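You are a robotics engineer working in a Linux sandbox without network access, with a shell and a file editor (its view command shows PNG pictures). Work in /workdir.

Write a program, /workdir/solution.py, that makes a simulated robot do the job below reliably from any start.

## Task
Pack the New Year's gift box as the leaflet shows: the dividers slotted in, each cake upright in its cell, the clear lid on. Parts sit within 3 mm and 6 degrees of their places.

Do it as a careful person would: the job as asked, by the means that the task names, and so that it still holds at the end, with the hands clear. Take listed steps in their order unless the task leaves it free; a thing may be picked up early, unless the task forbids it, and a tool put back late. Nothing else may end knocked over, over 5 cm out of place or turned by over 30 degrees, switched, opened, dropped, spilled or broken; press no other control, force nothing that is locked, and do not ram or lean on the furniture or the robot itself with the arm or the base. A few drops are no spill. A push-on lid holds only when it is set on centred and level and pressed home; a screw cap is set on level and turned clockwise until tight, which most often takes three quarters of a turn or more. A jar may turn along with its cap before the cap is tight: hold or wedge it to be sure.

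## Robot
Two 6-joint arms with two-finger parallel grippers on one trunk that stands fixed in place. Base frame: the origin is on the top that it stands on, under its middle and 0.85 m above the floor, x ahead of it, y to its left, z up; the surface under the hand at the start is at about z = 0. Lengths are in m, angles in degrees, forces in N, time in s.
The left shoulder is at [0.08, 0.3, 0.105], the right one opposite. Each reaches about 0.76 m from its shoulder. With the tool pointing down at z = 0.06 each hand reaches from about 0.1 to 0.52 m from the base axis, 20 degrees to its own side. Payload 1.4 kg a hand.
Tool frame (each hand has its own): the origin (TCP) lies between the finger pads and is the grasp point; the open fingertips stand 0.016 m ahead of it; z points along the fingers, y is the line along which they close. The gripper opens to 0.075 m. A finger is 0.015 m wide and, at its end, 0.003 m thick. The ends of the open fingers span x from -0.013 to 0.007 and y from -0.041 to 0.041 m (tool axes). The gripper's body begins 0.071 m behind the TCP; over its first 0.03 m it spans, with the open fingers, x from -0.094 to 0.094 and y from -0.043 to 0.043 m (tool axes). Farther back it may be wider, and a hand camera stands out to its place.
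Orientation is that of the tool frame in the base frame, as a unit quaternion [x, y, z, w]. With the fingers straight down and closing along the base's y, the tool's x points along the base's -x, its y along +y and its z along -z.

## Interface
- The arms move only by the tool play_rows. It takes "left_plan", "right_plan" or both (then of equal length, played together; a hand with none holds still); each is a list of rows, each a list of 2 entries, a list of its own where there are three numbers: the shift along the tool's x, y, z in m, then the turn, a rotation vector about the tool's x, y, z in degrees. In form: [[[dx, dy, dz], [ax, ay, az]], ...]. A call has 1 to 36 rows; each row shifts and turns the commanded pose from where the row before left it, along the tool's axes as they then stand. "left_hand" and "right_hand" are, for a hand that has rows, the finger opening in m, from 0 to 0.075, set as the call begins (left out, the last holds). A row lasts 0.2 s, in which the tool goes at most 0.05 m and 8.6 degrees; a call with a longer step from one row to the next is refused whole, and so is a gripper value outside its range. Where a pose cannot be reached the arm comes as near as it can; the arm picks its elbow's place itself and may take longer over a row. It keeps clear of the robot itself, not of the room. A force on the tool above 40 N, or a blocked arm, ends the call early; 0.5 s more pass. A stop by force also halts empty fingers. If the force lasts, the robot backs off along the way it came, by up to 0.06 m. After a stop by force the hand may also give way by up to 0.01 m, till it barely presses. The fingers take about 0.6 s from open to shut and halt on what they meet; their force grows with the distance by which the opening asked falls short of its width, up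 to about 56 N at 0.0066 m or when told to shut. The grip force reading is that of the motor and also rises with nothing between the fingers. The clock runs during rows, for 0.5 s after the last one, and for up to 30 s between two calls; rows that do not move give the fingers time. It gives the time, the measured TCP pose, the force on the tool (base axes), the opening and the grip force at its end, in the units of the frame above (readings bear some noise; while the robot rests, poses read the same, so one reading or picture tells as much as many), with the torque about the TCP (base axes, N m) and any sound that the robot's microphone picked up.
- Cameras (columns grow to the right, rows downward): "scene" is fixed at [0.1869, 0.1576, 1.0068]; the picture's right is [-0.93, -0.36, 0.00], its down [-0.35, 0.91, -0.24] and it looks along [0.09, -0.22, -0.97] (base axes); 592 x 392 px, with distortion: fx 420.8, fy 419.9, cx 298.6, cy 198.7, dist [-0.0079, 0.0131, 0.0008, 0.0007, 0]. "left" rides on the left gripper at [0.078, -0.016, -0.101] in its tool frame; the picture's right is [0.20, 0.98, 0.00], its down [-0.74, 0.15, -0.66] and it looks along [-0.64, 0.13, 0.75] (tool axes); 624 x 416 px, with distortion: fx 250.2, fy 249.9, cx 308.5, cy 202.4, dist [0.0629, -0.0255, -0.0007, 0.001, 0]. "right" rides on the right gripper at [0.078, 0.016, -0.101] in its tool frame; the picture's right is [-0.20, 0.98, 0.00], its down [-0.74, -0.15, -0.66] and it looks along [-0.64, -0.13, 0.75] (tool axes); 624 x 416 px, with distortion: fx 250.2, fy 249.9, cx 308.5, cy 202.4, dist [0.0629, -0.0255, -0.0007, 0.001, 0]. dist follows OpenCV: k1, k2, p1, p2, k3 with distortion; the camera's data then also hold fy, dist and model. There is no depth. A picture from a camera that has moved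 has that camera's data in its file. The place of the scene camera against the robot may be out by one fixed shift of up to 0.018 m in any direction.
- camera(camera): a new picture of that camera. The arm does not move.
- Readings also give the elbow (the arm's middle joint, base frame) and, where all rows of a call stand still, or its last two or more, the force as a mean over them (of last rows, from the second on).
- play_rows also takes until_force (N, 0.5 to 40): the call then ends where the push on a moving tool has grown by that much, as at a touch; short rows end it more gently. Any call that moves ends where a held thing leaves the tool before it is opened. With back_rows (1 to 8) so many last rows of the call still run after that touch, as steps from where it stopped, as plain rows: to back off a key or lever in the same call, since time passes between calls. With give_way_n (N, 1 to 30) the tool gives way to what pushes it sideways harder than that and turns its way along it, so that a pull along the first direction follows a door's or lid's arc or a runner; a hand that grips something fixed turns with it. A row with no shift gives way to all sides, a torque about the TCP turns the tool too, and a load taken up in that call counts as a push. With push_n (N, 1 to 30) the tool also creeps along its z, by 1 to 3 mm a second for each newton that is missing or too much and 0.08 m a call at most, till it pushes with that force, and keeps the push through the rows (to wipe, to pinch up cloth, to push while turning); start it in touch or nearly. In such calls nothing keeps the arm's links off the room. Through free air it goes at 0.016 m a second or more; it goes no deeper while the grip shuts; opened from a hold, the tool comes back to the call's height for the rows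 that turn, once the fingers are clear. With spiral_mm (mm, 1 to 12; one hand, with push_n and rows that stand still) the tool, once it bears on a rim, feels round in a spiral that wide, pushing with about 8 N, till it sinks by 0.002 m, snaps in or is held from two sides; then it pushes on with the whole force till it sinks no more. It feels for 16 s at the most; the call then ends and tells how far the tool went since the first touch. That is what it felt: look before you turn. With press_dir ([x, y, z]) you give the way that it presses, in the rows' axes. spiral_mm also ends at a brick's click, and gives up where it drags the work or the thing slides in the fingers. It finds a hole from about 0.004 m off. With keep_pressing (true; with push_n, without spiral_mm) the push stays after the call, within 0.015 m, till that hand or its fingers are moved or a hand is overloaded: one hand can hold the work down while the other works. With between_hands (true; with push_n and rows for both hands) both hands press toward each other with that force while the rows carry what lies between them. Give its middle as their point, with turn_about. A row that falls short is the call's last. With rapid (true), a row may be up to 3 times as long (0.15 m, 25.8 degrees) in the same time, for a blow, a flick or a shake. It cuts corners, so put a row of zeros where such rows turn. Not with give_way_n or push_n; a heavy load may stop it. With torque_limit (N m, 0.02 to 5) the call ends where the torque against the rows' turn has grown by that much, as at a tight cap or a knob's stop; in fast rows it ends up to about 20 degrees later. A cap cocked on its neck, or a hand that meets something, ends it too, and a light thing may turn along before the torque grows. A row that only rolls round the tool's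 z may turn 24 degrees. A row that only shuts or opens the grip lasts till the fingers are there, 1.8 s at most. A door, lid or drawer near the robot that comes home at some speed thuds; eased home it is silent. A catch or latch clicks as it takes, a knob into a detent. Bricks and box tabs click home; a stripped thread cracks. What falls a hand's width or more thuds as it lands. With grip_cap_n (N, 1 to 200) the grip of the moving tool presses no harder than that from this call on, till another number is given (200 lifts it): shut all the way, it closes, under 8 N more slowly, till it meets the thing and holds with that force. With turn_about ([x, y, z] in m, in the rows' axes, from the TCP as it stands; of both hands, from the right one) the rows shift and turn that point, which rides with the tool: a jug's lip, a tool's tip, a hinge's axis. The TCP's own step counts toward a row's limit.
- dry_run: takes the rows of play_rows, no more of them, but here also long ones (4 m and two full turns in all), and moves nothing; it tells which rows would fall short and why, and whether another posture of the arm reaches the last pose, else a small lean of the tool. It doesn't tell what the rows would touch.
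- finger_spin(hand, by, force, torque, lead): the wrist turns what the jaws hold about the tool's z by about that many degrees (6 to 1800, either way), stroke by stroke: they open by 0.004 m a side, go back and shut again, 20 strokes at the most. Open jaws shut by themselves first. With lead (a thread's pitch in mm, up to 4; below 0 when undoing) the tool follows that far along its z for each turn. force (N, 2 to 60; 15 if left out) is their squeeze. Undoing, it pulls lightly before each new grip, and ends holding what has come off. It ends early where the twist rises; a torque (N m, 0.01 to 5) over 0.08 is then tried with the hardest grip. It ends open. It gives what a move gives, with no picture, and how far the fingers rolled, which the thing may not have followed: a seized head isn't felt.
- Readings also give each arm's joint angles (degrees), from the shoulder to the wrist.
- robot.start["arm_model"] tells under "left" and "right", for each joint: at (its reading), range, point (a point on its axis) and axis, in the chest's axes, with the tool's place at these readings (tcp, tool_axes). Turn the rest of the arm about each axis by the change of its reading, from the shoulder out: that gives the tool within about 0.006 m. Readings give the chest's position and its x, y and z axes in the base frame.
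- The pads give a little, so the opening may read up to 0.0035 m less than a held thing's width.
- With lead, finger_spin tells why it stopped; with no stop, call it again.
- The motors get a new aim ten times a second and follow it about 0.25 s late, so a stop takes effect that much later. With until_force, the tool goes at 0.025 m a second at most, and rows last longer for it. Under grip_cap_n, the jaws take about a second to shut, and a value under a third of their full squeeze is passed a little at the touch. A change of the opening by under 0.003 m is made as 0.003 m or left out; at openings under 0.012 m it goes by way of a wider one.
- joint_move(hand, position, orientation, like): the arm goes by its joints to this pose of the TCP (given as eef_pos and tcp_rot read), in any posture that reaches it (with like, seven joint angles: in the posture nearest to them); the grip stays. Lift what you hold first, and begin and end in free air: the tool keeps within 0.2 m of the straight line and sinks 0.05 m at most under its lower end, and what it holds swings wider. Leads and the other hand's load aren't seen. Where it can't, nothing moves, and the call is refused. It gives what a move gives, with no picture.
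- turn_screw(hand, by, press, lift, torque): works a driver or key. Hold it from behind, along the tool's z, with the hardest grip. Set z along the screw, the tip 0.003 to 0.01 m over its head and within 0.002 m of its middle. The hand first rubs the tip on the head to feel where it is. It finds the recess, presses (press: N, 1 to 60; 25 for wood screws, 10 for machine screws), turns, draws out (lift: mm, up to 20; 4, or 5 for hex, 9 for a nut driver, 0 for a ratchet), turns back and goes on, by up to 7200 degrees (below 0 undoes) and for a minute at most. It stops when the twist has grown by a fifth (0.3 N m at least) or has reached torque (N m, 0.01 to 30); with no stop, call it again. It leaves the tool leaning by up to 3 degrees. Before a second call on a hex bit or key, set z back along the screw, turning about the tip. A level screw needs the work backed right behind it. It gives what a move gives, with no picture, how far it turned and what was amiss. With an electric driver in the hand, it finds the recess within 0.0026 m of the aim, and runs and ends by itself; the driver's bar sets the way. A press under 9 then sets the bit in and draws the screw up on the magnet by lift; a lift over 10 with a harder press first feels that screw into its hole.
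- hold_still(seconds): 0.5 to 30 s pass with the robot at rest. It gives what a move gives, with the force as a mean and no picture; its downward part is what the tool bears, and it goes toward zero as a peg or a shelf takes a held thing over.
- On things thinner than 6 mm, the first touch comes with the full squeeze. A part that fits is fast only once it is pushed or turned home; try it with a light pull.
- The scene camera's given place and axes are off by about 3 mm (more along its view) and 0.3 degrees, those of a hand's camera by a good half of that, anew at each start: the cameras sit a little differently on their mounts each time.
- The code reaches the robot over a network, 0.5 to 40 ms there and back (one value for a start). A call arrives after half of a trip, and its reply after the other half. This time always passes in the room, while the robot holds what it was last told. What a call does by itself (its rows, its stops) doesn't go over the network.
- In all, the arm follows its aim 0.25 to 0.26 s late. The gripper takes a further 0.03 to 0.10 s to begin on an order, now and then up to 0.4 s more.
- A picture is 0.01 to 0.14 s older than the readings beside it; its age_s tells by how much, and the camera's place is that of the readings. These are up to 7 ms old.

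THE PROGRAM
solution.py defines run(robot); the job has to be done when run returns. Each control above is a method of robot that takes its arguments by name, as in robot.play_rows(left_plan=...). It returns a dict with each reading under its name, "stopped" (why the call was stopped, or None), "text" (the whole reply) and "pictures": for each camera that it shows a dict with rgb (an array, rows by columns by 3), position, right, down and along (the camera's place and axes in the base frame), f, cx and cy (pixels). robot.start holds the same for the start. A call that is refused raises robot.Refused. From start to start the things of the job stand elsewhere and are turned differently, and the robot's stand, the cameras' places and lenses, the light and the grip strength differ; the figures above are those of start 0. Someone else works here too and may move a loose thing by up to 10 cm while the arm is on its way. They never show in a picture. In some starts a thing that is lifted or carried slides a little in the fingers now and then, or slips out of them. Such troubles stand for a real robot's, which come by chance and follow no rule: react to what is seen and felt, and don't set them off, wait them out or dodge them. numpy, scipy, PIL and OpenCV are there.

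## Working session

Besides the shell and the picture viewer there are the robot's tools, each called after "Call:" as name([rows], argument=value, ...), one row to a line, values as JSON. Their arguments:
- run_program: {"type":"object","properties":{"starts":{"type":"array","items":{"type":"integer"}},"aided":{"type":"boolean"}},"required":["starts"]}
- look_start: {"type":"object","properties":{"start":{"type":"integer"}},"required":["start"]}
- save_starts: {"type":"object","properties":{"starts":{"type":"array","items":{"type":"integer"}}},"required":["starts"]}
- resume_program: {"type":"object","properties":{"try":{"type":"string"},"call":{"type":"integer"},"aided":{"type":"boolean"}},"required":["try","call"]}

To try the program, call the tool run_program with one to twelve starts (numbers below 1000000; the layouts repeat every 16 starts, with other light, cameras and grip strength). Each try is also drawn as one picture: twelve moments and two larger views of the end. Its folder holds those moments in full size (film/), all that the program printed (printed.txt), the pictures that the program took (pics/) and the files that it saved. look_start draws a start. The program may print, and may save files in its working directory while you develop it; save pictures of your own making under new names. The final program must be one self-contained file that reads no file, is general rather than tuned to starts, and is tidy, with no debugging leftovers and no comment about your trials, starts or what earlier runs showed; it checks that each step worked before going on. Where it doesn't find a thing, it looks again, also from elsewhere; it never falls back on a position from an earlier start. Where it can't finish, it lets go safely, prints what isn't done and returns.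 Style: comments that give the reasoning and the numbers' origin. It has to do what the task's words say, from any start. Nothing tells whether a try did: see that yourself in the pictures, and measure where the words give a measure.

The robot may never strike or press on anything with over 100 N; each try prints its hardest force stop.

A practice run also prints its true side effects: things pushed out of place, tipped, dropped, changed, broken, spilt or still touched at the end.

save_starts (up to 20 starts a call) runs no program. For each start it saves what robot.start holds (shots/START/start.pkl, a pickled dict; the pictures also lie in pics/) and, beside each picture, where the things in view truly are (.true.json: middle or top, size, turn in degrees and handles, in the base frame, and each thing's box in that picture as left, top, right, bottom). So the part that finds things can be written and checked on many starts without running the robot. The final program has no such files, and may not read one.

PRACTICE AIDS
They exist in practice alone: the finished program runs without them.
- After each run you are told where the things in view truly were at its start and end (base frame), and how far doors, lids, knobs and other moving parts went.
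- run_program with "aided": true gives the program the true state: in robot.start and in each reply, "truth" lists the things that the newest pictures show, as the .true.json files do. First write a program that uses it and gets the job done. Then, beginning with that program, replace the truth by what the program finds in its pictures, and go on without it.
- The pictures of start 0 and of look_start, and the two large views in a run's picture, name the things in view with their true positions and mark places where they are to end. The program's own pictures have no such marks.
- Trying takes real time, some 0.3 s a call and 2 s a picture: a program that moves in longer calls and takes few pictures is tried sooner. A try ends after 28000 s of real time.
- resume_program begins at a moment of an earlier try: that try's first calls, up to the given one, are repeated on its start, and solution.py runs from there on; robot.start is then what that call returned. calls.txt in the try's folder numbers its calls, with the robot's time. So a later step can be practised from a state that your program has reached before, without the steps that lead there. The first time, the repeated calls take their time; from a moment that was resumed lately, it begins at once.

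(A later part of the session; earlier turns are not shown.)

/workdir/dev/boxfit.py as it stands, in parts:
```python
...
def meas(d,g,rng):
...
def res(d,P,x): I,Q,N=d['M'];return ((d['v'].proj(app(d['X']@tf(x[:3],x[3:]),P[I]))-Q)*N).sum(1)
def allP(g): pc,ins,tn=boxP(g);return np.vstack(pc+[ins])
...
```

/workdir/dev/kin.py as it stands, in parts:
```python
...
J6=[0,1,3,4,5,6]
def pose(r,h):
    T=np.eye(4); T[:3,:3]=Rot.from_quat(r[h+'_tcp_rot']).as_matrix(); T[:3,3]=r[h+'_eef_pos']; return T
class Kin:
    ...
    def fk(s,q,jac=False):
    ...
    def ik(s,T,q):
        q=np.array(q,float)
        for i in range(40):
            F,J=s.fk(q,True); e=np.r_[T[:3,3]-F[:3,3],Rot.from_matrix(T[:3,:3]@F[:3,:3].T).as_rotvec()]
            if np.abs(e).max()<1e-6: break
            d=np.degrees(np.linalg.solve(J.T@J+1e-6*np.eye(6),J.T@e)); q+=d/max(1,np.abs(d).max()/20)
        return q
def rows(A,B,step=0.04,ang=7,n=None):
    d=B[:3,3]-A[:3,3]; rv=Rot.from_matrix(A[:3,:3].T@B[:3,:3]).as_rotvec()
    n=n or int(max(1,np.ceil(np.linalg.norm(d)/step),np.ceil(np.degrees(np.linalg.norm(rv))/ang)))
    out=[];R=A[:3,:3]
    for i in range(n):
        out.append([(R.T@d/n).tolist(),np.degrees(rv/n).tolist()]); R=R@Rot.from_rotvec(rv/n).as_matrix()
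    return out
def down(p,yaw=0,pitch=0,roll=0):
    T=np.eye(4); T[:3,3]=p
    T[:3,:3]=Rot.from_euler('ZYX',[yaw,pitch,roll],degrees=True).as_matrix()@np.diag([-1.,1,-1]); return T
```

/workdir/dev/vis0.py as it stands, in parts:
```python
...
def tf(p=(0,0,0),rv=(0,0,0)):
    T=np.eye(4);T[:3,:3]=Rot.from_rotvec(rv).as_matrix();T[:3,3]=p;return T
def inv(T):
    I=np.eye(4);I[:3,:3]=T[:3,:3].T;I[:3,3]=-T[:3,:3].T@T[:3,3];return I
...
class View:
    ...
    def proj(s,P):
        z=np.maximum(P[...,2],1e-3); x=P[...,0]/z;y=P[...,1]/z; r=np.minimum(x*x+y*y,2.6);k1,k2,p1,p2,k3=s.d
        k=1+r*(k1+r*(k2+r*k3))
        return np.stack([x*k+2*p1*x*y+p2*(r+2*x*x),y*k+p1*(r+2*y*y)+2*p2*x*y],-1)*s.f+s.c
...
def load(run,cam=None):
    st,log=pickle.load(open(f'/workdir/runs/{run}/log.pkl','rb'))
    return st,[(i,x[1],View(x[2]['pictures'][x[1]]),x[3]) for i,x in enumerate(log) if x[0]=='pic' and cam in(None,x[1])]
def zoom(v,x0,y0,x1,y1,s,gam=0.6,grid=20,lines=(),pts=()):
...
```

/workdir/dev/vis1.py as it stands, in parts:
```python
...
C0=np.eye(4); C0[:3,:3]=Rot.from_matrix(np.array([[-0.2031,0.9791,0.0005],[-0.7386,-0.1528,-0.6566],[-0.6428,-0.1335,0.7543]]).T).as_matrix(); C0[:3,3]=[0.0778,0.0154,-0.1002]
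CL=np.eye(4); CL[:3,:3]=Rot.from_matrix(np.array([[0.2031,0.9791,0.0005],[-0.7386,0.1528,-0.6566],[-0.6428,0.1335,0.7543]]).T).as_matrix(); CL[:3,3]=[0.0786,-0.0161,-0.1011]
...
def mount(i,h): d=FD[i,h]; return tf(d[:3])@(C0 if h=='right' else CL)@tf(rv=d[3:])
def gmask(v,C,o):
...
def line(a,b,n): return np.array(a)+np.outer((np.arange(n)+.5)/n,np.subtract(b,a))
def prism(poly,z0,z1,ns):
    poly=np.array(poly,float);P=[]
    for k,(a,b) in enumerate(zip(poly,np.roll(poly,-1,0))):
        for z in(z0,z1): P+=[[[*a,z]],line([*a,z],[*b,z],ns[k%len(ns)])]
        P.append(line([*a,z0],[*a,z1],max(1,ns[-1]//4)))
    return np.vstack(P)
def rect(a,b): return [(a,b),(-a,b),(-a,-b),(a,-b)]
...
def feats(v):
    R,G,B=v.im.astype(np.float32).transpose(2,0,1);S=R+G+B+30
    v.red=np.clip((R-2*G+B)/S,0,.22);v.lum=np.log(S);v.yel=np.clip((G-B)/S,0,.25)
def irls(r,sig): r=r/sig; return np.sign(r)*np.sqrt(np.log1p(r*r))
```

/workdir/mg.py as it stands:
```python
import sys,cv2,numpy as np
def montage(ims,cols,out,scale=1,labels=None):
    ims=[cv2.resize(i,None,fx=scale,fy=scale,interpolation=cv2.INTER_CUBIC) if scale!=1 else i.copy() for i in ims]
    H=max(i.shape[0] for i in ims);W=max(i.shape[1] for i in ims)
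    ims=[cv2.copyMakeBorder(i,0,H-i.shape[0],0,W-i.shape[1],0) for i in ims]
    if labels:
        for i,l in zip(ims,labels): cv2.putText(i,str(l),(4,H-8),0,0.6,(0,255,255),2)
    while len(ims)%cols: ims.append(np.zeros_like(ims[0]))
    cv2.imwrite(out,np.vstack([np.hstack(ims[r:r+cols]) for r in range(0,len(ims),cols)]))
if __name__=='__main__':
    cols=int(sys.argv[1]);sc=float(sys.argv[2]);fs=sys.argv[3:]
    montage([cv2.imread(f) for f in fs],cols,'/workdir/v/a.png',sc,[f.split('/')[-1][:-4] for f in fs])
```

View /workdir/v/a.png

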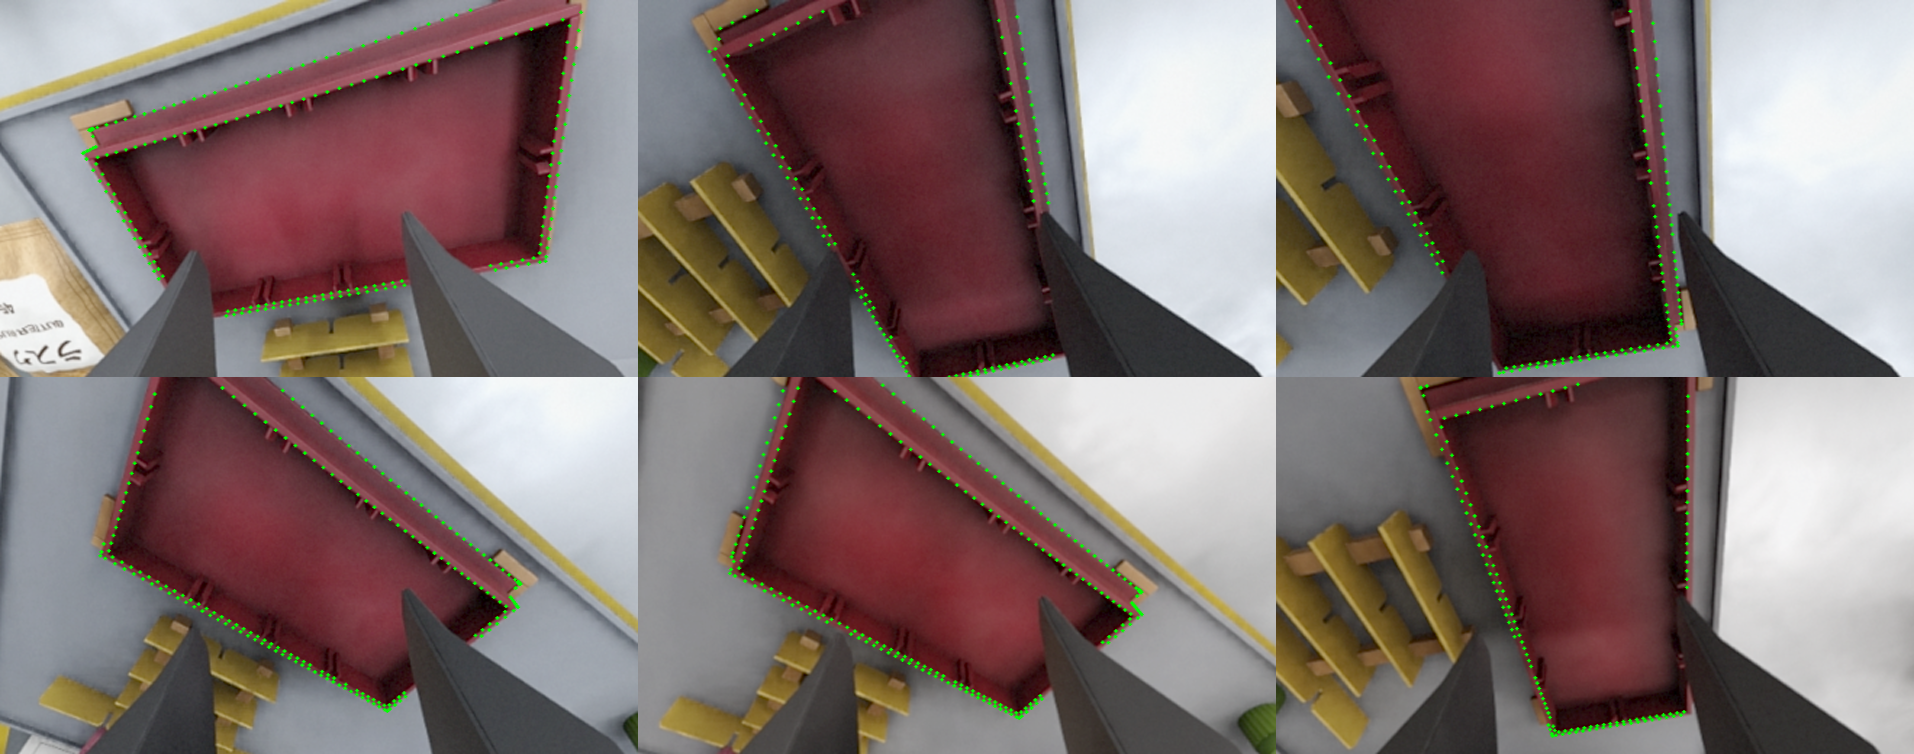

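```bash
cd /workdir; cat > dev/e3.py <<'E'
def run(robot):
    r=robot.start; log=[]; H=['right','left']
    K={h:Kin(r,h) for h in H}; q={h:K[h].at.copy() for h in H}; cmd={h:K[h].fk(q[h]) for h in H}
    tr=r['truth']; L=[x for x in tr if x['name']=='long divider'][0]; yaw=L['yaw']+90
    Rw=Rot.from_euler('z',yaw,degrees=True).as_matrix()
    def W(x,y,z): return np.array([*L['centre'][:2],0])+Rw@[x-0.179,y+0.016,z]
    def go(tag='',still=0,n=None,**kw):
        nonlocal r
        T={h:kw.pop(h) for h in H if h in kw}
        n=n or max(len(rows(cmd[h],T[h])) for h in T)
        r=robot.play_rows(**{h+'_plan':rows(cmd[h],T[h],n=n)+[[[0,0,0],[0,0,0]]]*still for h in T},**kw)
        for h in T:
            cmd[h]=T[h]; q[h]=K[h].ik(T[h],q[h]); log.append(('move',h,q[h].copy(),r,tag))
        x=[l for l in r['text'].split('\n') if not l.startswith(('left_','right_','time','chest','right joints','left joints'))]
        if x: print(x)
    def pic(*cs):
        for c in cs: log.append(('pic',c,robot.camera(camera=c),r))
    go(right=down(W(0.01,0,0.10),yaw),left=down([0.28,0.22,0.13],0),still=2)
    q0={h:q[h].copy() for h in H}; s=np.array([.5,-1,1,1,1,1]); d=0
    for tag,step,N,n,still in [('a',-1.5,2,1,0),('b',.2,22,1,0),('c',-.2,20,1,0),('d',1,6,1,0),('e',-1,6,1,0),('f',1,6,3,1),('g',-1,6,3,1)]:
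        for i in range(N):
            d+=step; go(tag,still,n,**{h:K[h].fk(q0[h]+d*s*(1 if h=='right' else [1,1,1,-1,1,1])) for h in H})
            if tag in 'bc' and i%2: pic('right')
    rng=np.random.default_rng(1)
    def tour(h,N,lo,hi):
        k=0
        while k<N:
            u=rng.uniform(lo,hi); T=down(W(*u[:3]),yaw+u[3],u[4],u[5]); qq=K[h].ik(T,q[h])
            if np.abs(K[h].fk(qq)-T).max()>1e-4 or qq[3]>82 or abs(qq[5])>110 or qq[2]<35 or abs(qq[5]-q[h][5])>50: continue
            go('tour',1,**{h:T}); pic(h); k+=1
            if k%3==0:
                T=T.copy();T[2,3]-=0.015; go('drop',1,**{h:T}); pic(h)
    go(left=down([0.25,0.28,0.14],0))
    tour('right',24,[-.03,-.06,.085,-30,-15,-4],[.04,.06,.14,100,10,4])
    go(right=down([0.25,-0.36,0.14],0)); go(left=down(W(-0.02,0.2,0.13),yaw-50))
    tour('left',15,[-.04,.03,.09,-110,-20,-4],[.04,.16,.14,-30,5,4])
    pickle.dump((robot.start,log),open('log.pkl','wb'))
E
cat dev/kin.py dev/e3.py > solution.py
```

```text
(no output)
```

Call:
run_program(starts=[0,1,8,14], aided=true)

```text
start 0: the program ran to its end; ended at 136 s after 197 calls; force stops 0; side effects: none; picture: runs/005_start0/film.png
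truly, at the start (base frame, m): long divider middle [0.434, -0.23, 0.025], turned -101.0 degrees; short divider middle [0.403, -0.224, 0.025], turned -101.0 degrees; short divider middle [0.371, -0.218, 0.025], turned -101.0 degrees; short divider middle [0.34, -0.211, 0.025], turned -101.0 degrees; green tea cake middle [0.278, 0.082, 0.03], turned -11.0 degrees; canele middle [0.416, 0.119, 0.03], turned -11.0 degrees; strawberry cake middle [0.476, -0.274, 0.03], turned -11.0 degrees; canele middle [0.353, 0.132, 0.03], turned -11.0 degrees; canele middle [0.404, 0.057, 0.03], turned -11.0 degrees; strawberry cake middle [0.29, 0.144, 0.03], turned -11.0 degrees; canele middle [0.341, 0.07, 0.03], turned -11.0 degrees; green tea cake middle [0.492, -0.196, 0.03], turned -11.0 degrees; gift box lid middle [0.503, 0.001, 0.044], turned -101.0 degrees; shop scale tare button middle [0.456, 0.25, 0.064], slid to -0.0 (shut 0.0, open 0.002); rusk pouch middle [0.288, -0.405, 0.011], turned -103.0 degrees; gift box middle [0.261, -0.18, 0.025], turned -101.0 degrees
truly, at the end (base frame, m): long divider middle [0.434, -0.23, 0.025], turned -101.0 degrees; short divider middle [0.403, -0.224, 0.025], turned -101.0 degrees; short divider middle [0.371, -0.218, 0.025], turned -101.0 degrees; short divider middle [0.34, -0.211, 0.025], turned -101.0 degrees; green tea cake middle [0.278, 0.082, 0.03], turned -11.0 degrees; canele middle [0.416, 0.119, 0.03], turned -11.0 degrees; strawberry cake middle [0.476, -0.274, 0.03], turned -11.0 degrees; canele middle [0.353, 0.132, 0.03], turned -11.0 degrees; canele middle [0.404, 0.057, 0.03], turned -11.0 degrees; strawberry cake middle [0.29, 0.144, 0.03], turned -11.0 degrees; canele middle [0.341, 0.07, 0.03], turned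 -11.0 degrees; green tea cake middle [0.492, -0.196, 0.03], turned -11.0 degrees; gift box lid middle [0.503, 0.001, 0.044], turned -101.0 degrees; gift box middle [0.261, -0.18, 0.025], turned -101.0 degrees; rusk pouch middle [0.288, -0.405, 0.011], turned -103.0 degrees; gift packing tray middle [0.374, -0.101, 0.011], turned -101.0 degrees
truly, parts that move: shop scale tare button slides from 0 (shut) to 2 (open) mm: -0 at the start, -0 to -0 on the way, -0 at the end

start 1: the program ran to its end; ended at 138 s after 197 calls; force stops 0; side effects: none; picture: runs/005_start1/film.png
truly, at the start (base frame, m): long divider middle [0.441, -0.178, 0.025], turned -96.0 degrees; short divider middle [0.409, -0.175, 0.025], turned -96.0 degrees; short divider middle [0.377, -0.171, 0.025], turned -96.0 degrees; short divider middle [0.345, -0.168, 0.025], turned -96.0 degrees; green tea cake middle [0.257, 0.119, 0.03], turned -6.0 degrees; canele middle [0.391, 0.168, 0.03], turned -6.0 degrees; strawberry cake middle [0.487, -0.218, 0.03], turned -6.0 degrees; canele middle [0.327, 0.175, 0.03], turned -6.0 degrees; canele middle [0.384, 0.105, 0.03], turned -6.0 degrees; strawberry cake middle [0.263, 0.181, 0.03], turned -6.0 degrees; canele middle [0.321, 0.112, 0.03], turned -6.0 degrees; green tea cake middle [0.495, -0.139, 0.03], turned -6.0 degrees; gift box lid middle [0.488, 0.058, 0.044], turned -96.0 degrees; shop scale tare button middle [0.418, 0.302, 0.064], slid to -0.0 (shut 0.0, open 0.002); rusk pouch middle [0.311, -0.366, 0.011], turned -98.0 degrees; shop scale middle [0.568, 0.346, 0.21], turned -96.0 degrees
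truly, at the end (base frame, m): long divider middle [0.441, -0.178, 0.025], turned -96.0 degrees; short divider middle [0.409, -0.175, 0.025], turned -96.0 degrees; short divider middle [0.377, -0.171, 0.025], turned -96.0 degrees; short divider middle [0.345, -0.168, 0.025], turned -96.0 degrees; canele middle [0.391, 0.168, 0.03], turned -6.0 degrees; strawberry cake middle [0.487, -0.218, 0.03], turned -6.0 degrees; canele middle [0.327, 0.175, 0.03], turned -6.0 degrees; canele middle [0.384, 0.105, 0.03], turned -6.0 degrees; strawberry cake middle [0.263, 0.181, 0.03], turned -6.0 degrees; canele middle [0.321, 0.112, 0.03], turned -6.0 degrees; green tea cake middle [0.495, -0.139, 0.03], turned -6.0 degrees; gift box lid middle [0.488, 0.058, 0.044], turned -96.0 degrees; gift box middle [0.263, -0.144, 0.025], turned -96.0 degrees; rusk pouch middle [0.311, -0.366, 0.011], turned -98.0 degrees; gift packing tray middle [0.369, -0.055, 0.011], turned -96.0 degrees; rusk pouch middle [0.299, -0.48, 0.011], turned -93.0 degrees
truly, parts that move: shop scale tare button slides from 0 (shut) to 2 (open) mm: -0 at the start, -0 to -0 on the way, -0 at the end

start 8: the program ran to its end; ended at 137 s after 197 calls; force stops 0; side effects: none; picture: runs/005_start8/film.png
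truly, at the start (base frame, m): long divider middle [0.48, -0.06, 0.025], turned -83.0 degrees; short divider middle [0.448, -0.064, 0.025], turned -83.0 degrees; short divider middle [0.417, -0.068, 0.025], turned -83.0 degrees; short divider middle [0.385, -0.072, 0.025], turned -83.0 degrees; green tea cake middle [0.234, 0.188, 0.03], turned 7.0 degrees; canele middle [0.354, 0.266, 0.03], turned 7.0 degrees; strawberry cake middle [0.534, -0.089, 0.03], turned 7.0 degrees; canele middle [0.29, 0.258, 0.03], turned 7.0 degrees; canele middle [0.361, 0.203, 0.03], turned 7.0 degrees; strawberry cake middle [0.226, 0.25, 0.03], turned 7.0 degrees; canele middle [0.298, 0.196, 0.03], turned 7.0 degrees; green tea cake middle [0.524, -0.009, 0.03], turned 7.0 degrees; gift box lid middle [0.473, 0.181, 0.044], turned -83.0 degrees; rusk pouch middle [0.396, -0.272, 0.011], turned -85.0 degrees; shop scale tare button middle [0.35, 0.403, 0.064], slid to -0.0 (shut 0.0, open 0.002); rusk pouch middle [0.41, -0.386, 0.011], turned -80.0 degrees
truly, at the end (base frame, m): long divider middle [0.48, -0.06, 0.025], turned -83.0 degrees; short divider middle [0.448, -0.064, 0.025], turned -83.0 degrees; short divider middle [0.417, -0.068, 0.025], turned -83.0 degrees; short divider middle [0.385, -0.072, 0.025], turned -83.0 degrees; green tea cake middle [0.234, 0.188, 0.03], turned 7.0 degrees; canele middle [0.354, 0.266, 0.03], turned 7.0 degrees; strawberry cake middle [0.534, -0.089, 0.03], turned 7.0 degrees; canele middle [0.29, 0.258, 0.03], turned 7.0 degrees; canele middle [0.361, 0.203, 0.03], turned 7.0 degrees; canele middle [0.298, 0.196, 0.03], turned 7.0 degrees; green tea cake middle [0.524, -0.009, 0.03], turned 7.0 degrees; gift box lid middle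 [0.473, 0.181, 0.044], turned -83.0 degrees; gift packing tray middle [0.383, 0.044, 0.011], turned -83.0 degrees; gift box middle [0.3, -0.067, 0.025], turned -83.0 degrees; rusk pouch middle [0.41, -0.386, 0.011], turned -80.0 degrees; rusk pouch middle [0.396, -0.272, 0.011], turned -85.0 degrees
truly, parts that move: shop scale tare button slides from 0 (shut) to 2 (open) mm: -0 at the start, -0 to -0 on the way, -0 at the end

start 14: the program ran to its end; ended at 139 s after 197 calls; force stops 0; side effects: none; picture: runs/005_start14/film.png
truly, at the start (base frame, m): long divider middle [0.471, -0.063, 0.025], turned -83.0 degrees; short divider middle [0.439, -0.067, 0.025], turned -83.0 degrees; short divider middle [0.407, -0.071, 0.025], turned -83.0 degrees; short divider middle [0.375, -0.074, 0.025], turned -83.0 degrees; green tea cake middle [0.227, 0.187, 0.03], turned 7.0 degrees; canele middle [0.347, 0.264, 0.03], turned 7.0 degrees; strawberry cake middle [0.524, -0.092, 0.03], turned 7.0 degrees; canele middle [0.283, 0.256, 0.03], turned 7.0 degrees; canele middle [0.354, 0.201, 0.03], turned 7.0 degrees; strawberry cake middle [0.22, 0.249, 0.03], turned 7.0 degrees; canele middle [0.29, 0.194, 0.03], turned 7.0 degrees; green tea cake middle [0.515, -0.013, 0.03], turned 7.0 degrees; gift box lid middle [0.465, 0.178, 0.044], turned -83.0 degrees; rusk pouch middle [0.385, -0.275, 0.011], turned -85.0 degrees; shop scale tare button middle [0.345, 0.4, 0.064], slid to -0.0 (shut 0.0, open 0.002); rusk pouch middle [0.398, -0.388, 0.011], turned -80.0 degrees
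truly, at the end (base frame, m): long divider middle [0.471, -0.063, 0.025], turned -83.0 degrees; short divider middle [0.439, -0.067, 0.025], turned -83.0 degrees; short divider middle [0.407, -0.071, 0.025], turned -83.0 degrees; short divider middle [0.375, -0.074, 0.025], turned -83.0 degrees; green tea cake middle [0.227, 0.187, 0.03], turned 7.0 degrees; canele middle [0.347, 0.264, 0.03], turned 7.0 degrees; strawberry cake middle [0.524, -0.092, 0.03], turned 7.0 degrees; canele middle [0.283, 0.256, 0.03], turned 7.0 degrees; canele middle [0.354, 0.201, 0.03], turned 7.0 degrees; strawberry cake middle [0.22, 0.249, 0.03], turned 7.0 degrees; canele middle [0.29, 0.194, 0.03], turned 7.0 degrees; green tea cake middle [0.515, -0.013, 0.03], turned 7.0 degrees; gift box lid middle [0.465, 0.178, 0.044], turned -83.0 degrees; gift packing tray middle [0.374, 0.041, 0.011], turned -83.0 degrees; gift box middle [0.29, -0.069, 0.025], turned -83.0 degrees; rusk pouch middle [0.398, -0.388, 0.011], turned -80.0 degrees
truly, parts that move: shop scale tare button slides from 0 (shut) to 2 (open) mm: -0 at the start, -0 to -0 on the way, -0 at the end
```

```bash
cd /workdir; ls runs; cat > dev/a3.py <<'E'
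from vis0 import *
import glob
for run in ['005_start0']:
    st,log=pickle.load(open(f'/workdir/runs/{run}/log.pkl','rb'))
    for h in ['right']:
        K=Kin(st,h)
        for x in log:
            if x[0]=='move' and x[1]==h and x[4] in list('abcdefg'):
                qr=np.array(x[3][h+'_joint angles'])[J6]; qi=K.ik(pose(x[3],h),qr); print(x[4],' '.join('%5.2f'%a for a in x[2]-(qr+qi)/2))
E
cd dev; python3 a3.py | paste - - | head -0; python3 a3.py | pr -2 -t -w 100
```

```text
002_start1
003_start0
004_start1
004_start8
005_start0
005_start1
005_start14
005_start8
a  0.05	 0.61 -0.98 -0.46 -0.60 -0.49		  c -0.37  0.63 -1.00 -0.64 -0.62 -0.56
a -0.39	 0.47 -0.81 -0.65 -0.81 -0.79		  c -0.43  0.49 -0.92 -0.77 -0.67 -0.50
b -0.27	 0.29 -0.63 -0.25 -0.48 -0.36		  c -0.48  0.66 -1.07 -0.43 -0.65 -0.66
b -0.17	 0.15 -0.43 -0.06 -0.28 -0.16		  c -0.50  0.83 -1.24 -0.50 -0.72 -0.83
b -0.18 -0.06 -0.19  0.04 -0.18 -0.06		  c -0.39  0.79 -1.29 -0.49 -0.67 -0.44
b -0.08 -0.25 -0.01  0.19  0.05	 0.19		  c -0.52  0.56 -1.08 -0.61 -0.82 -0.57
b  0.11 -0.43  0.17  0.33  0.25	 0.37		  c -0.39  0.66 -1.24 -0.50 -0.69 -0.60
b -0.06 -0.63  0.38  0.51  0.34	 0.36		  c -0.50  0.76 -1.12 -0.64 -0.89 -0.70
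b  0.02 -0.83  0.62  0.63  0.54	 0.43		  c -0.41  0.59 -1.08 -0.68 -0.71 -0.44
b  0.19 -0.94  0.41  0.84  0.69	 0.60		  c -0.52  0.75 -1.24 -0.38 -0.64 -0.66
b  0.11 -0.92  0.57  0.73  0.53	 0.40		  d -0.20 -0.15 -0.18  0.49  0.26  0.21
b  0.21 -0.92  0.55  0.82  0.68	 0.49		  d  0.22 -1.12	 0.83  0.62  0.93  0.60
b  0.25 -0.83  0.47  0.84  0.43	 0.32		  d  0.48 -0.94	 0.85  0.80  0.78  0.68
b  0.40 -0.91  0.61  0.73  0.63	 0.57		  d  0.60 -1.03	 0.93  0.63  0.81  0.71
b  0.26 -0.88  0.47  0.75  0.37	 0.16		  d  0.51 -0.81	 0.78  0.73  0.83  0.67
b  0.42 -1.02  0.71  0.62  0.58	 0.41		  d  0.53 -1.14	 0.92  0.71  0.72  0.69
b  0.21 -1.07  0.75  0.58  0.40	 0.47		  e  0.19 -0.16 -0.17 -0.34 -0.40 -0.31
b  0.31 -0.85  0.54  0.77  0.60	 0.62		  e -0.09  0.67 -1.07 -0.80 -0.80 -0.49
b  0.44 -0.93  0.61  0.85  0.70	 0.52		  e -0.40  0.94 -1.19 -0.42 -0.86 -0.75
b  0.41 -0.71  0.50  0.91  0.57	 0.70		  e -0.40  0.66 -1.08 -0.72 -0.92 -0.71
b  0.27 -0.69  0.49  0.84  0.37	 0.24		  e -0.55  0.98 -1.30 -0.56 -0.98 -0.77
b  0.42 -0.88  0.65  0.78  0.61	 0.48		  e -0.48  0.98 -1.47 -0.57 -0.86 -0.88
b  0.18 -0.83  0.60  0.72  0.41	 0.45		  f -0.19 -0.27 -0.06  0.21  0.21  0.23
b  0.29 -0.75  0.52  0.69  0.62	 0.34		  f  0.14 -1.11	 0.81  0.47  0.58  0.47
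c  0.21 -0.53  0.29  0.50  0.42	 0.11		  f  0.59 -1.01	 0.80  0.51  0.71  0.67
c  0.11 -0.40  0.09  0.32  0.22 -0.10		  f  0.36 -0.95	 0.70  0.64  0.52  0.52
c  0.07 -0.21 -0.10  0.18  0.02 -0.23		  f  0.31 -0.73	 0.78  0.64  0.61  0.31
c  0.00 -0.01 -0.30  0.01 -0.13 -0.40		  f  0.42 -0.82	 0.70  0.65  0.64  0.47
c  0.10	 0.15 -0.53 -0.12 -0.29 -0.34		  g  0.08  0.10 -0.37 -0.17 -0.21 -0.41
c -0.01	 0.35 -0.76 -0.30 -0.49 -0.51		  g -0.15  0.61 -1.00 -0.81 -0.80 -0.60
c -0.12	 0.54 -0.94 -0.41 -0.71 -0.61		  g -0.41  0.73 -1.15 -0.53 -0.63 -0.54
c -0.14	 0.79 -1.18 -0.38 -0.64 -0.62		  g -0.41  0.68 -1.20 -0.49 -0.62 -0.28
c -0.20	 0.66 -1.12 -0.48 -0.77 -0.67		  g -0.38  0.69 -1.07 -0.59 -0.67 -0.28
c -0.26	 0.66 -1.19 -0.57 -0.64 -0.67		  g -0.37  0.62 -0.82 -0.87 -0.58 -0.45
```

```bash
cd /workdir/dev; cat > boxfit2.py <<'E'
from vis1 import *
import itertools
def boxP(g):
    a,t,zf,h,da,db=g;b=a+.044+db;A=.0525+da;B=.0965+da
    ins=[];tn=[];R=rect(a-t,b-t)
    for k in range(4):
        L=line([*R[k],h],[*R[(k+1)%4],h],[40,20][(k+1)%2]);ins.append(L);tn.append(np.tile((L[1]-L[0])/np.linalg.norm(L[1]-L[0]),(len(L),1)))
    return [prism(rect(a,b),zf,h,[20,40,20,40]),prism(rect(A,B),zf-1e-5,zf,[20,40,20,40])],np.vstack(ins),np.vstack(tn)
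g0=np.array([46.5,3,3,27,0,0])/1000
data=[]
for i,c,yaw in [(0,(.261,-.18),-11),(1,(.263,-.144),-6.2),(8,(.3,-.067),7),(14,(.29,-.069),7.4)]:
    st,log=pickle.load(open(f'/workdir/runs/005_start{i}/log.pkl','rb'));last={};prev={}
    for k,x in enumerate(log):
        if x[0]=='move': last[x[1]]=x;continue
        h=x[1];v=View(x[2]['pictures'][h]);r=x[3];feats(v);C=mount(i,h);B=tf([*c,.011],[0,0,np.radians(yaw)])
        K=Kin(st,h);q=np.array(r[h+'_joint angles'])[J6];qi=K.ik(v.T@inv(C0 if h=='right' else CL),q);q=(q+qi)/2
        data.append(dict(i=i,k=k,h=h,v=v,r=r,C=C,B=B,K=K,q=q,qc=last[h][2],tag=last[h][4],m=gmask(v,C,r[h+'_opening']),X=inv(K.fk(q)@C)@B))
exec('def meas'+open('boxfit.py').read().split('def meas')[1].split('g=g0.copy()')[0])
g=g0.copy();P=allP(g);E={}
for d in data:
    d['X']=inv(E.get((d['i'],d['h']),np.eye(4))@d['K'].fk(d['q'])@d['C'])@d['B']
    for rng in [30,15,8,4,2.5]:
        meas(d,g,rng);x=least_squares(lambda x:np.r_[irls(res(d,P,x),rng/5),x/[.02,.02,.02,.1,.1,.1]],np.zeros(6),x_scale=.01).x;d['X']=d['X']@tf(x[:3],x[3:])
    r=res(d,P,np.zeros(6));d['n']=(abs(r)<.7).sum();d['ok']=d['n']>100 and d['n']>.8*len(r)
    if d['ok']: E[d['i'],d['h']]=d['B']@inv(d['X'])@inv(d['C'])@inv(d['K'].fk(d['q']))
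print([(d['i'],d['h'],d['k'],d['n'],len(d['M'][0])) for d in data if not d['ok']])
full=data;data=[d for d in full if d['ok'] and d['tag']=='tour'][::2]
for it in range(2):
    for d in data: meas(d,g,2.5)
    def f(x):
        P=allP(x[:6]);return np.concatenate([irls(res(d,P,x[6+6*j:12+6*j]),.5) for j,d in enumerate(data)]+[(x[:6]-g0)/[5,5,5,.001,.001,5]*1000])
    ns=[len(d['M'][0]) for d in data];Sp=np.zeros((sum(ns)+6,6+6*len(data)),bool);Sp[:,:6]=1;a=0
    for j,n in enumerate(ns): Sp[a:a+n,6+6*j:12+6*j]=1;a+=n
    x=least_squares(f,np.r_[g,np.zeros(6*len(data))],jac_sparsity=Sp,x_scale=.001,max_nfev=15).x;g=x[:6]
    for j,d in enumerate(data): d['X']=d['X']@tf(x[6+6*j:9+6*j],x[9+6*j:12+6*j])
    print(g*1000)
P=allP(g);out=[]
for d in full:
    if not d['ok']: continue
    for it in range(2):
        meas(d,g,2.5);s=least_squares(lambda x:irls(res(d,P,x),.5),np.zeros(6),x_scale=.01);x=s.x;d['X']=d['X']@tf(x[:3],x[3:])
    out.append(dict(i=d['i'],h=d['h'],tag=d['tag'],q=d['q'],qc=d['qc'],K=d['K'],B=d['B'],T=d['B']@inv(d['X'])@inv(d['C']),info=s.jac.T@s.jac,med=np.median(abs(res(d,P,np.zeros(6))))))
print(np.median([o['med'] for o in out]))
pickle.dump(out,open('errs.pkl','wb'))
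for o in out:
    if o['i']==1 and o['h']=='right' and o['tag'] in 'bc': print(o['tag'],o['q'],o['K'].ik(o['T'],o['q'])-o['q'],1000*(o['T']-o['K'].fk(o['q']))[:3,3])
E
time python3 boxfit2.py
```

```text
[(0, 'right', 25, np.int64(163), 204), (0, 'right', 30, np.int64(158), 205), (0, 'right', 177, np.int64(210), 270), (0, 'right', 197, np.int64(89), 94), (0, 'right', 199, np.int64(86), 93), (0, 'right', 213, np.int64(148), 191), (0, 'left', 229, np.int64(234), 299), (0, 'left', 235, np.int64(203), 264), (0, 'left', 239, np.int64(142), 228), (0, 'left', 241, np.int64(142), 209), (0, 'left', 247, np.int64(204), 265), (0, 'left', 249, np.int64(206), 266), (0, 'left', 253, np.int64(247), 323), (1, 'right', 173, np.int64(153), 201), (1, 'right', 175, np.int64(155), 199), (1, 'right', 187, np.int64(224), 289), (1, 'right', 197, np.int64(145), 190), (1, 'right', 199, np.int64(140), 185), (1, 'right', 203, np.int64(197), 260), (1, 'right', 217, np.int64(144), 192), (1, 'right', 219, np.int64(259), 324), (1, 'right', 221, np.int64(166), 218), (1, 'right', 223, np.int64(173), 218), (1, 'left', 227, np.int64(226), 286), (1, 'left', 231, np.int64(141), 204), (1, 'left', 233, np.int64(130), 195), (1, 'left', 239, np.int64(181), 254), (1, 'left', 241, np.int64(190), 243), (1, 'left', 245, np.int64(106), 144), (1, 'left', 247, np.int64(243), 323), (1, 'left', 249, np.int64(250), 321), (1, 'left', 251, np.int64(171), 227), (1, 'left', 259, np.int64(212), 265), (1, 'left', 263, np.int64(201), 252), (1, 'left', 265, np.int64(178), 240), (8, 'right', 161, np.int64(161), 206), (8, 'right', 173, np.int64(154), 194), (8, 'right', 195, np.int64(155), 197), (8, 'right', 205, np.int64(153), 200), (8, 'right', 207, np.int64(149), 196), (8, 'right', 211, np.int64(186), 249), (8, 'right', 213, np.int64(243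), 304), (8, 'right', 217, np.int64(232), 303), (8, 'right', 219, np.int64(252), 323), (8, 'left', 235, np.int64(183), 255), (8, 'left', 239, np.int64(221), 303), (8, 'left', 241, np.int64(229), 297), (8, 'left', 243, np.int64(131), 169), (8, 'left', 245, np.int64(245), 324), (8, 'left', 247, np.int64(178), 238), (8, 'left', 249, np.int64(167), 243), (8, 'left', 263, np.int64(213), 277), (14, 'right', 179, np.int64(140), 180), (14, 'right', 185, np.int64(225), 286), (14, 'right', 195, np.int64(147), 189), (14, 'right', 201, np.int64(195), 256), (14, 'right', 205, np.int64(141), 183), (14, 'right', 207, np.int64(140), 181), (14, 'right', 209, np.int64(247), 320), (14, 'right', 211, np.int64(174), 234), (14, 'right', 213, np.int64(223), 298), (14, 'right', 217, np.int64(221), 291), (14, 'right', 219, np.int64(235), 313), (14, 'left', 235, np.int64(171), 245), (14, 'left', 239, np.int64(216), 297), (14, 'left', 241, np.int64(196), 295), (14, 'left', 243, np.int64(127), 178), (14, 'left', 245, np.int64(239), 325), (14, 'left', 247, np.int64(176), 242), (14, 'left', 249, np.int64(173), 246), (14, 'left', 251, np.int64(237), 302)]
[46.4   2.83  3.59 27.   -0.   -0.18]
[46.32  2.82  4.16 27.   -0.   -0.28]
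0.20048490269376998
b [ 29.09   8.41 101.77  67.83  87.69  33.74] [-1.3   1.5  -1.28  1.84 -1.44 -3.68] [-0.18 -5.3  -0.22]
b [ 29.13   8.41 101.77  67.93  87.71  33.76] [-1.33  1.57 -1.34  1.8  -1.45 -3.66] [ 0.31 -5.15 -0.28]
b [ 29.17   8.38 101.8   68.02  87.8   33.81] [-1.39  1.58 -1.35  1.69 -1.55 -3.73] [ 0.72 -4.97 -0.32]
b [ 29.38   8.36 101.75  68.32  88.    34.03] [-1.57  1.67 -1.37  1.67 -1.55 -3.74] [ 1.38 -5.56 -0.6 ]
b [ 29.38   8.37 101.81  68.62  88.32  34.69] [-1.63  1.62 -1.32  1.63 -1.62 -3.82] [ 1.37 -5.7  -0.51]
b [ 29.39   8.11 102.21  69.1   88.6   35.08] [-1.58  1.83 -1.53  1.74 -1.54 -3.73] [ 1.67 -5.34 -0.51]
b [ 29.5    7.39 103.01  69.23  89.11  35.19] [-1.77  1.85 -1.44  1.72 -1.69 -3.9 ] [ 1.6  -5.88 -0.76]
b [ 29.78   7.17 103.31  69.7   89.41  35.61] [-1.82  1.87 -1.48  1.67 -1.7  -3.9 ] [ 2.   -5.74 -0.6 ]
b [ 30.1    6.86 103.42  70.01  89.99  36.32] [-1.94  1.96 -1.53  1.71 -1.89 -4.  ] [ 2.06 -5.71 -0.62]
b [ 30.22   6.4  103.71  70.53  90.28  36.42] [-2.12  1.97 -1.51  1.7  -2.1  -4.29] [ 2.11 -5.99 -0.54]
b [ 30.6    6.   104.23  70.98  90.9   37.01] [-2.19  1.91 -1.42  1.57 -2.15 -4.37] [ 2.27 -6.01 -0.55]
c [ 30.66   6.02 104.23  70.9   90.91  37.03] [-2.15  1.87 -1.4   1.63 -2.   -4.27] [ 2.07 -6.33 -0.48]
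c [ 30.56   6.07 104.25  70.79  90.88  37.01] [-2.04  1.87 -1.47  1.79 -1.96 -4.23] [ 1.57 -6.18 -0.13]
c [ 30.39   6.08 104.22  70.76  90.76  36.83] [-1.88  1.84 -1.41  1.79 -1.96 -4.18] [ 0.9  -5.71 -0.21]
c [ 30.3    6.07 104.29  70.62  90.31  36.54] [-1.86  1.82 -1.45  1.88 -1.97 -4.25] [ 0.73 -5.7   0.09]
c [ 30.28   6.1  104.09  70.23  90.1   36.22] [-1.79  1.79 -1.41  1.93 -1.94 -4.2 ] [ 0.32 -5.76 -0.02]
c [ 30.2    6.12 103.71  69.9   89.69  35.81] [-1.65  1.94 -1.58  2.06 -1.83 -4.07] [ 0.36 -5.36 -0.13]
c [ 30.09   6.59 103.32  69.5   89.3   35.53] [-1.62  1.93 -1.63  2.15 -1.81 -3.98] [ 0.27 -5.41  0.07]
c [ 29.88   7.03 103.09  68.94  88.92  35.  ] [-1.42  1.98 -1.69  2.24 -1.6  -3.73] [-0.04 -5.12 -0.13]
c [ 29.5    7.6  102.59  68.65  88.47  34.71] [-1.25  1.83 -1.6   2.15 -1.48 -3.59] [-0.29 -4.72 -0.03]
c [ 29.47   7.98 102.28  68.03  88.19  34.3 ] [-1.26  1.66 -1.5   2.04 -1.44 -3.59] [-0.16 -4.93  0.1 ]
real	0m37.551s
user	0m37.474s
sys	0m2.149s
```

```bash
cd /workdir/dev; cat > t.py <<'E'
s=open('boxfit2.py').read().split("print([(d['i']")[0].replace(",(8,(.3,-.067),7),(14,(.29,-.069),7.4)","").replace("(0,(.261,-.18),-11),","")
exec(s)
ims=[]
for d in data:
    if d['k'] in (173,219,239,251):
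        r=res(d,P,np.zeros(6));uv=d['v'].proj(app(d['X'],P[d['M'][0]]));x0,y0=np.maximum(uv.min(0)-15,0).astype(int);x1,y1=(uv.max(0)+15).astype(int)
        ims.append(zoom(d['v'],x0,y0,x1,y1,min(950/(x1-x0),650/(y1-y0)),grid=0,pts=[(uv[abs(r)<.7],(0,255,0)),(uv[abs(r)>.7],(255,255,0))]))
montage(ims,2,'/workdir/v/a.png')
E
python3 t.py
```

```text
(no output)
```

View /workdir/v/a.png

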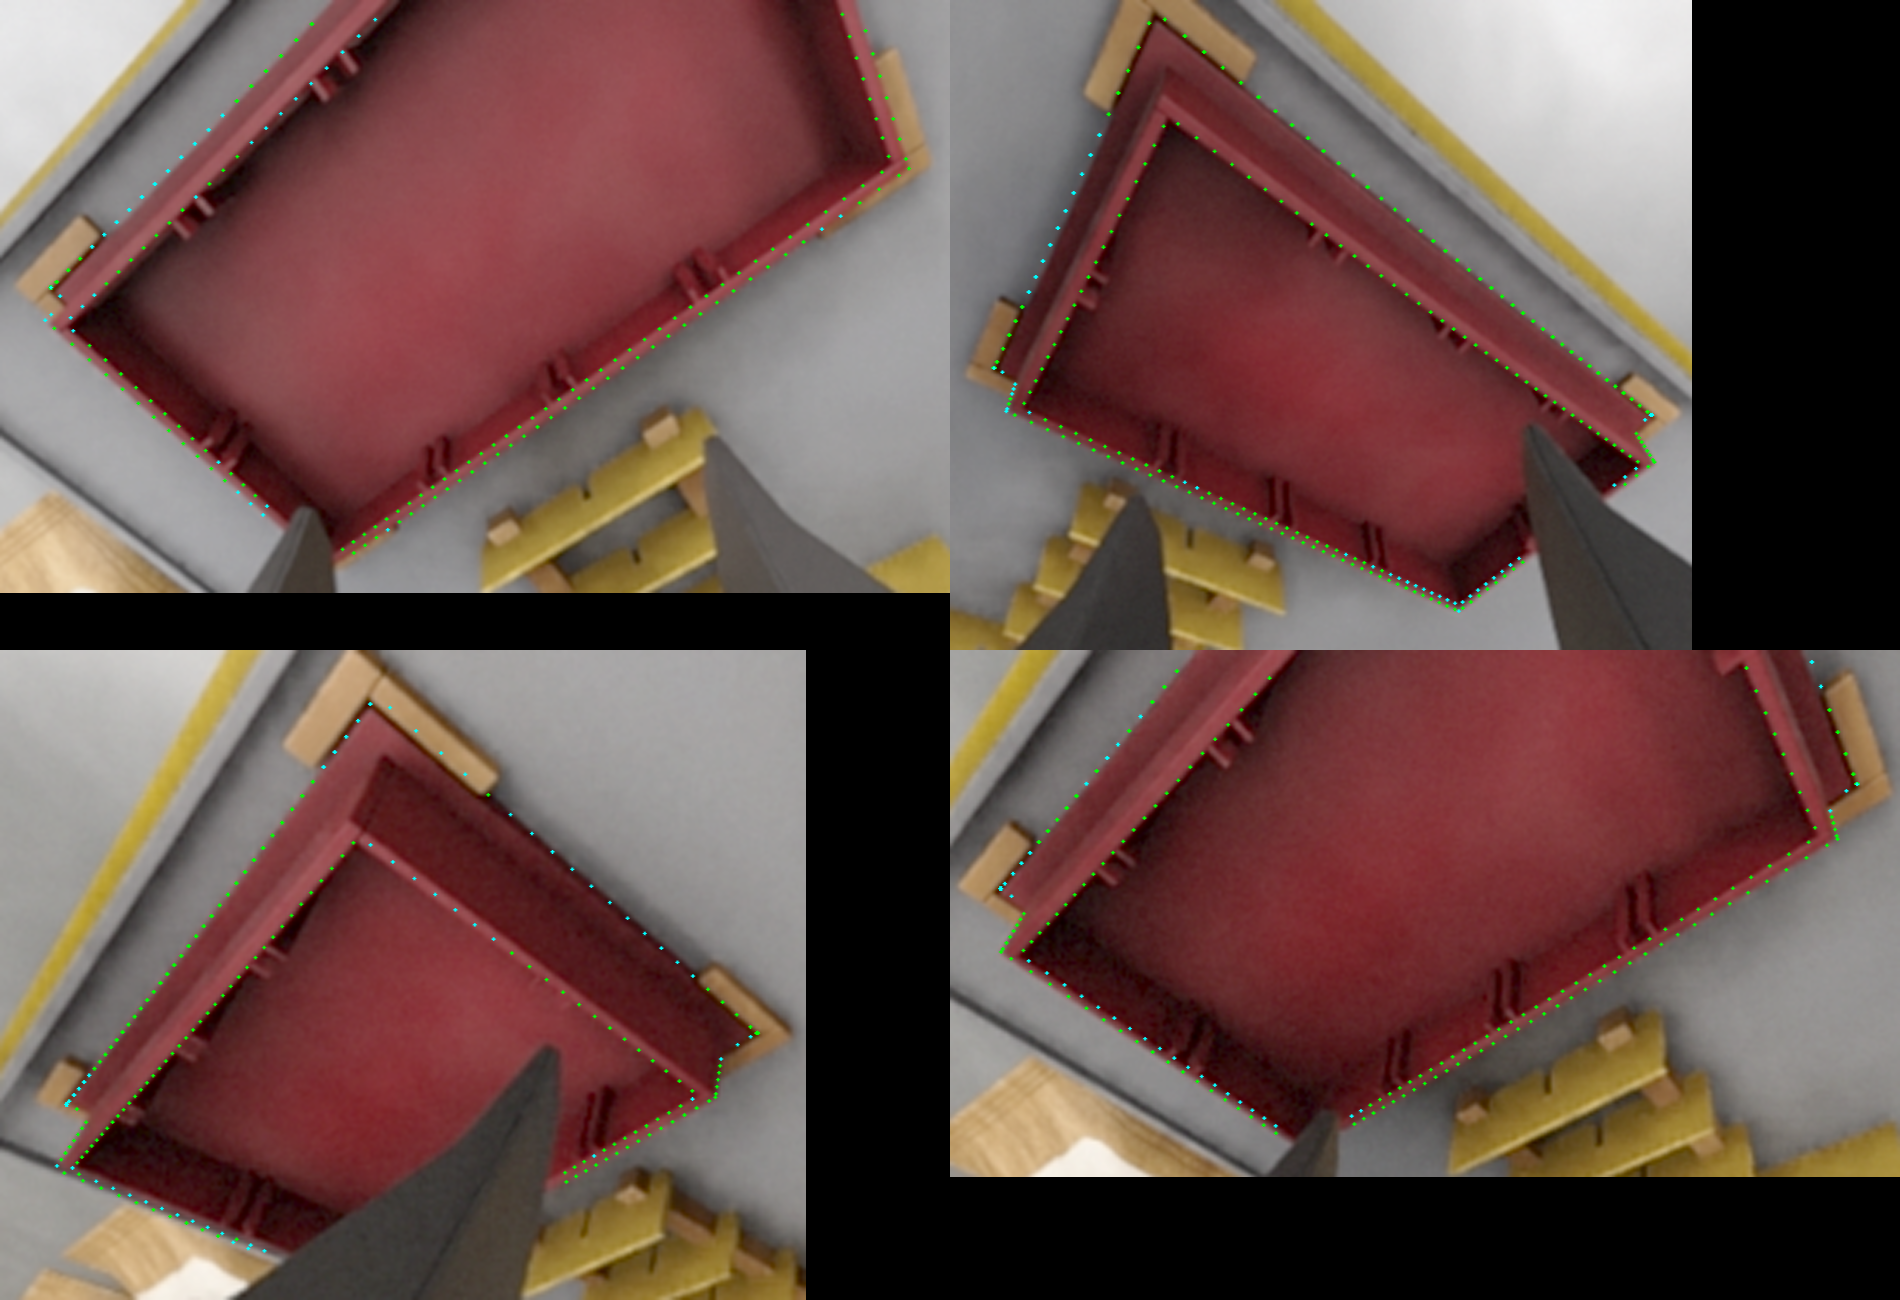

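```bash
cd /workdir/dev; python3 - <<'E'
s=open('boxfit2.py').read()
s=s.replace("a,t,zf,h,da,db=g;b=a+.044+db;A=.0525+da;B=.0965+da","a,b,t,A,B,zf,z0,h=g")
s=s.replace("prism(rect(A,B),zf-1e-5,zf,","prism(rect(A,B),z0,zf,")
s=s.replace("g0=np.array([46.5,3,3,27,0,0])/1000","g0=np.array([46.3,89.9,2.8,51.95,96.5,5.2,2.4,27])/1000")
a=s.index("for it in range(2):\n    for d in data: meas");b=s.index("P=allP(g);out=[]")
s=s[:a]+'''
for it in range(4):
    for d in data: meas(d,g,2.5)
    NG=8+(4 if it==3 else 0)
    def f(x):
        P=allP(x[:8]);R=[]
        for j,d in enumerate(data):
            v=d['v'];f0,c0=v.f,v.c
            if NG>8: v.f=f0+1000*x[8:10];v.c=c0+1000*x[10:12]
            R.append(irls(res(d,P,x[NG+6*j:NG+6+6*j]),.5));v.f,v.c=f0,c0
        return np.concatenate(R+[(x[:8]-g0)/[5,5,5,5,.001,5,5,.001]*1000])
    ns=[len(d['M'][0]) for d in data];Sp=np.zeros((sum(ns)+8,NG+6*len(data)),bool);Sp[:,:NG]=1;a=0
    for j,n in enumerate(ns): Sp[a:a+n,NG+6*j:NG+6+6*j]=1;a+=n
    S=least_squares(f,np.r_[g,np.zeros(NG-8+6*len(data))],jac_sparsity=Sp,x_scale=.001,max_nfev=25,tr_options=dict(atol=1e-10,btol=1e-10));x=S.x
    print(x[:NG]*1000,S.cost/sum(ns))
    if it==3: break
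    g=x[:8]
    for j,d in enumerate(data): d['X']=d['X']@tf(x[NG+6*j:NG+3+6*j],x[NG+3+6*j:NG+6+6*j])
'''+s[b:s.index("for o in out:\n    if o['i']==1")]
s=s.replace("print([(d['i'],d['h'],d['k'],d['n'],len(d['M'][0])) for d in data if not d['ok']])","print([(d['i'],d['h'],d['k'],int(d['n']),len(d['M'][0])) for d in data if not d['ok']])").replace("[::2]","[::3]")
open('boxfit2.py','w').write(s)
E
time python3 boxfit2.py
```

```text
[(0, 'right', 197, 90, 92), (0, 'right', 199, 87, 91), (0, 'left', 231, 159, 204), (0, 'left', 235, 183, 229), (0, 'left', 237, 147, 201), (0, 'left', 239, 155, 204), (0, 'left', 241, 146, 189), (0, 'left', 243, 201, 259), (0, 'left', 245, 195, 250), (0, 'left', 247, 174, 219), (0, 'left', 253, 217, 283), (0, 'left', 261, 153, 196), (0, 'left', 263, 169, 220), (0, 'left', 265, 154, 223), (1, 'right', 203, 170, 213), (1, 'right', 219, 205, 263), (1, 'right', 221, 135, 178), (1, 'right', 223, 135, 171), (1, 'left', 227, 177, 230), (1, 'left', 229, 141, 193), (1, 'left', 231, 147, 188), (1, 'left', 239, 156, 205), (1, 'left', 241, 161, 204), (1, 'left', 245, 107, 143), (1, 'left', 247, 212, 268), (1, 'left', 253, 169, 212), (1, 'left', 263, 169, 216), (1, 'left', 265, 158, 207), (8, 'right', 205, 138, 173), (8, 'right', 211, 146, 194), (8, 'right', 213, 187, 235), (8, 'right', 217, 184, 232), (8, 'left', 235, 157, 211), (8, 'left', 237, 157, 198), (8, 'left', 239, 175, 247), (8, 'left', 241, 174, 246), (8, 'left', 245, 216, 278), (8, 'left', 261, 164, 211), (8, 'left', 263, 158, 198), (14, 'right', 211, 138, 183), (14, 'right', 217, 169, 219), (14, 'left', 229, 188, 236), (14, 'left', 233, 166, 210), (14, 'left', 235, 146, 206), (14, 'left', 239, 167, 238), (14, 'left', 241, 162, 241), (14, 'left', 243, 136, 200), (14, 'left', 245, 210, 278), (14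, 'left', 251, 179, 232), (14, 'left', 261, 157, 205)]
[46.48 90.23  2.85 52.32 96.5   5.62  3.2  27.  ] 0.19088087905751389
[46.44 90.18  2.84 52.33 96.5   5.48  3.35 27.  ] 0.18931666203958142
[46.43 90.15  2.84 52.34 96.5   5.46  3.45 27.  ] 0.18975659358882607
[46.49 90.06  2.85 52.55 96.5   4.88  2.88 27.    0.69 -2.85 -0.19  3.28] 0.18629960066005186
0.16491793695950185
real	0m37.287s
user	0m35.384s
sys	0m2.051s
```

```bash
cd /workdir/dev; cat > t.py <<'E'
s=open('boxfit2.py').read().split("print([(d['i']")[0].replace(",(8,(.3,-.067),7),(14,(.29,-.069),7.4)","").replace("(0,(.261,-.18),-11),","")
exec(s)
ims=[]
def rectify(v,X,z,x0,x1,y0,y1,s):
    xs=np.arange(x0,x1,1/s);ys=np.arange(y0,y1,1/s);G=np.stack(np.broadcast_arrays(xs[:,None],ys[None],z),-1)/1000
    uv=v.proj(app(X,G)).astype(np.float32);im=cv2.remap(v.raw,uv[...,0],uv[...,1],cv2.INTER_CUBIC)[:,:,::-1]
    return ((im/255.)**.55*255).astype(np.uint8)
for d in data:
    if d['k'] in (219,239):
        r=res(d,P,np.zeros(6));uv=d['v'].proj(app(d['X'],P[d['M'][0]]));c=uv[np.argmin(uv[:,1])].astype(int)
        ims.append(zoom(d['v'],max(c[0]-70,0),max(c[1]-15,0),c[0]+70,max(c[1]-15,0)+120,6.5,.5,grid=0,pts=[(uv,(0,255,0)),(d['M'][1],(255,255,0))]))
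montage(ims,2,'/workdir/v/a.png')
E
python3 t.py
```

```text
(no output)
```

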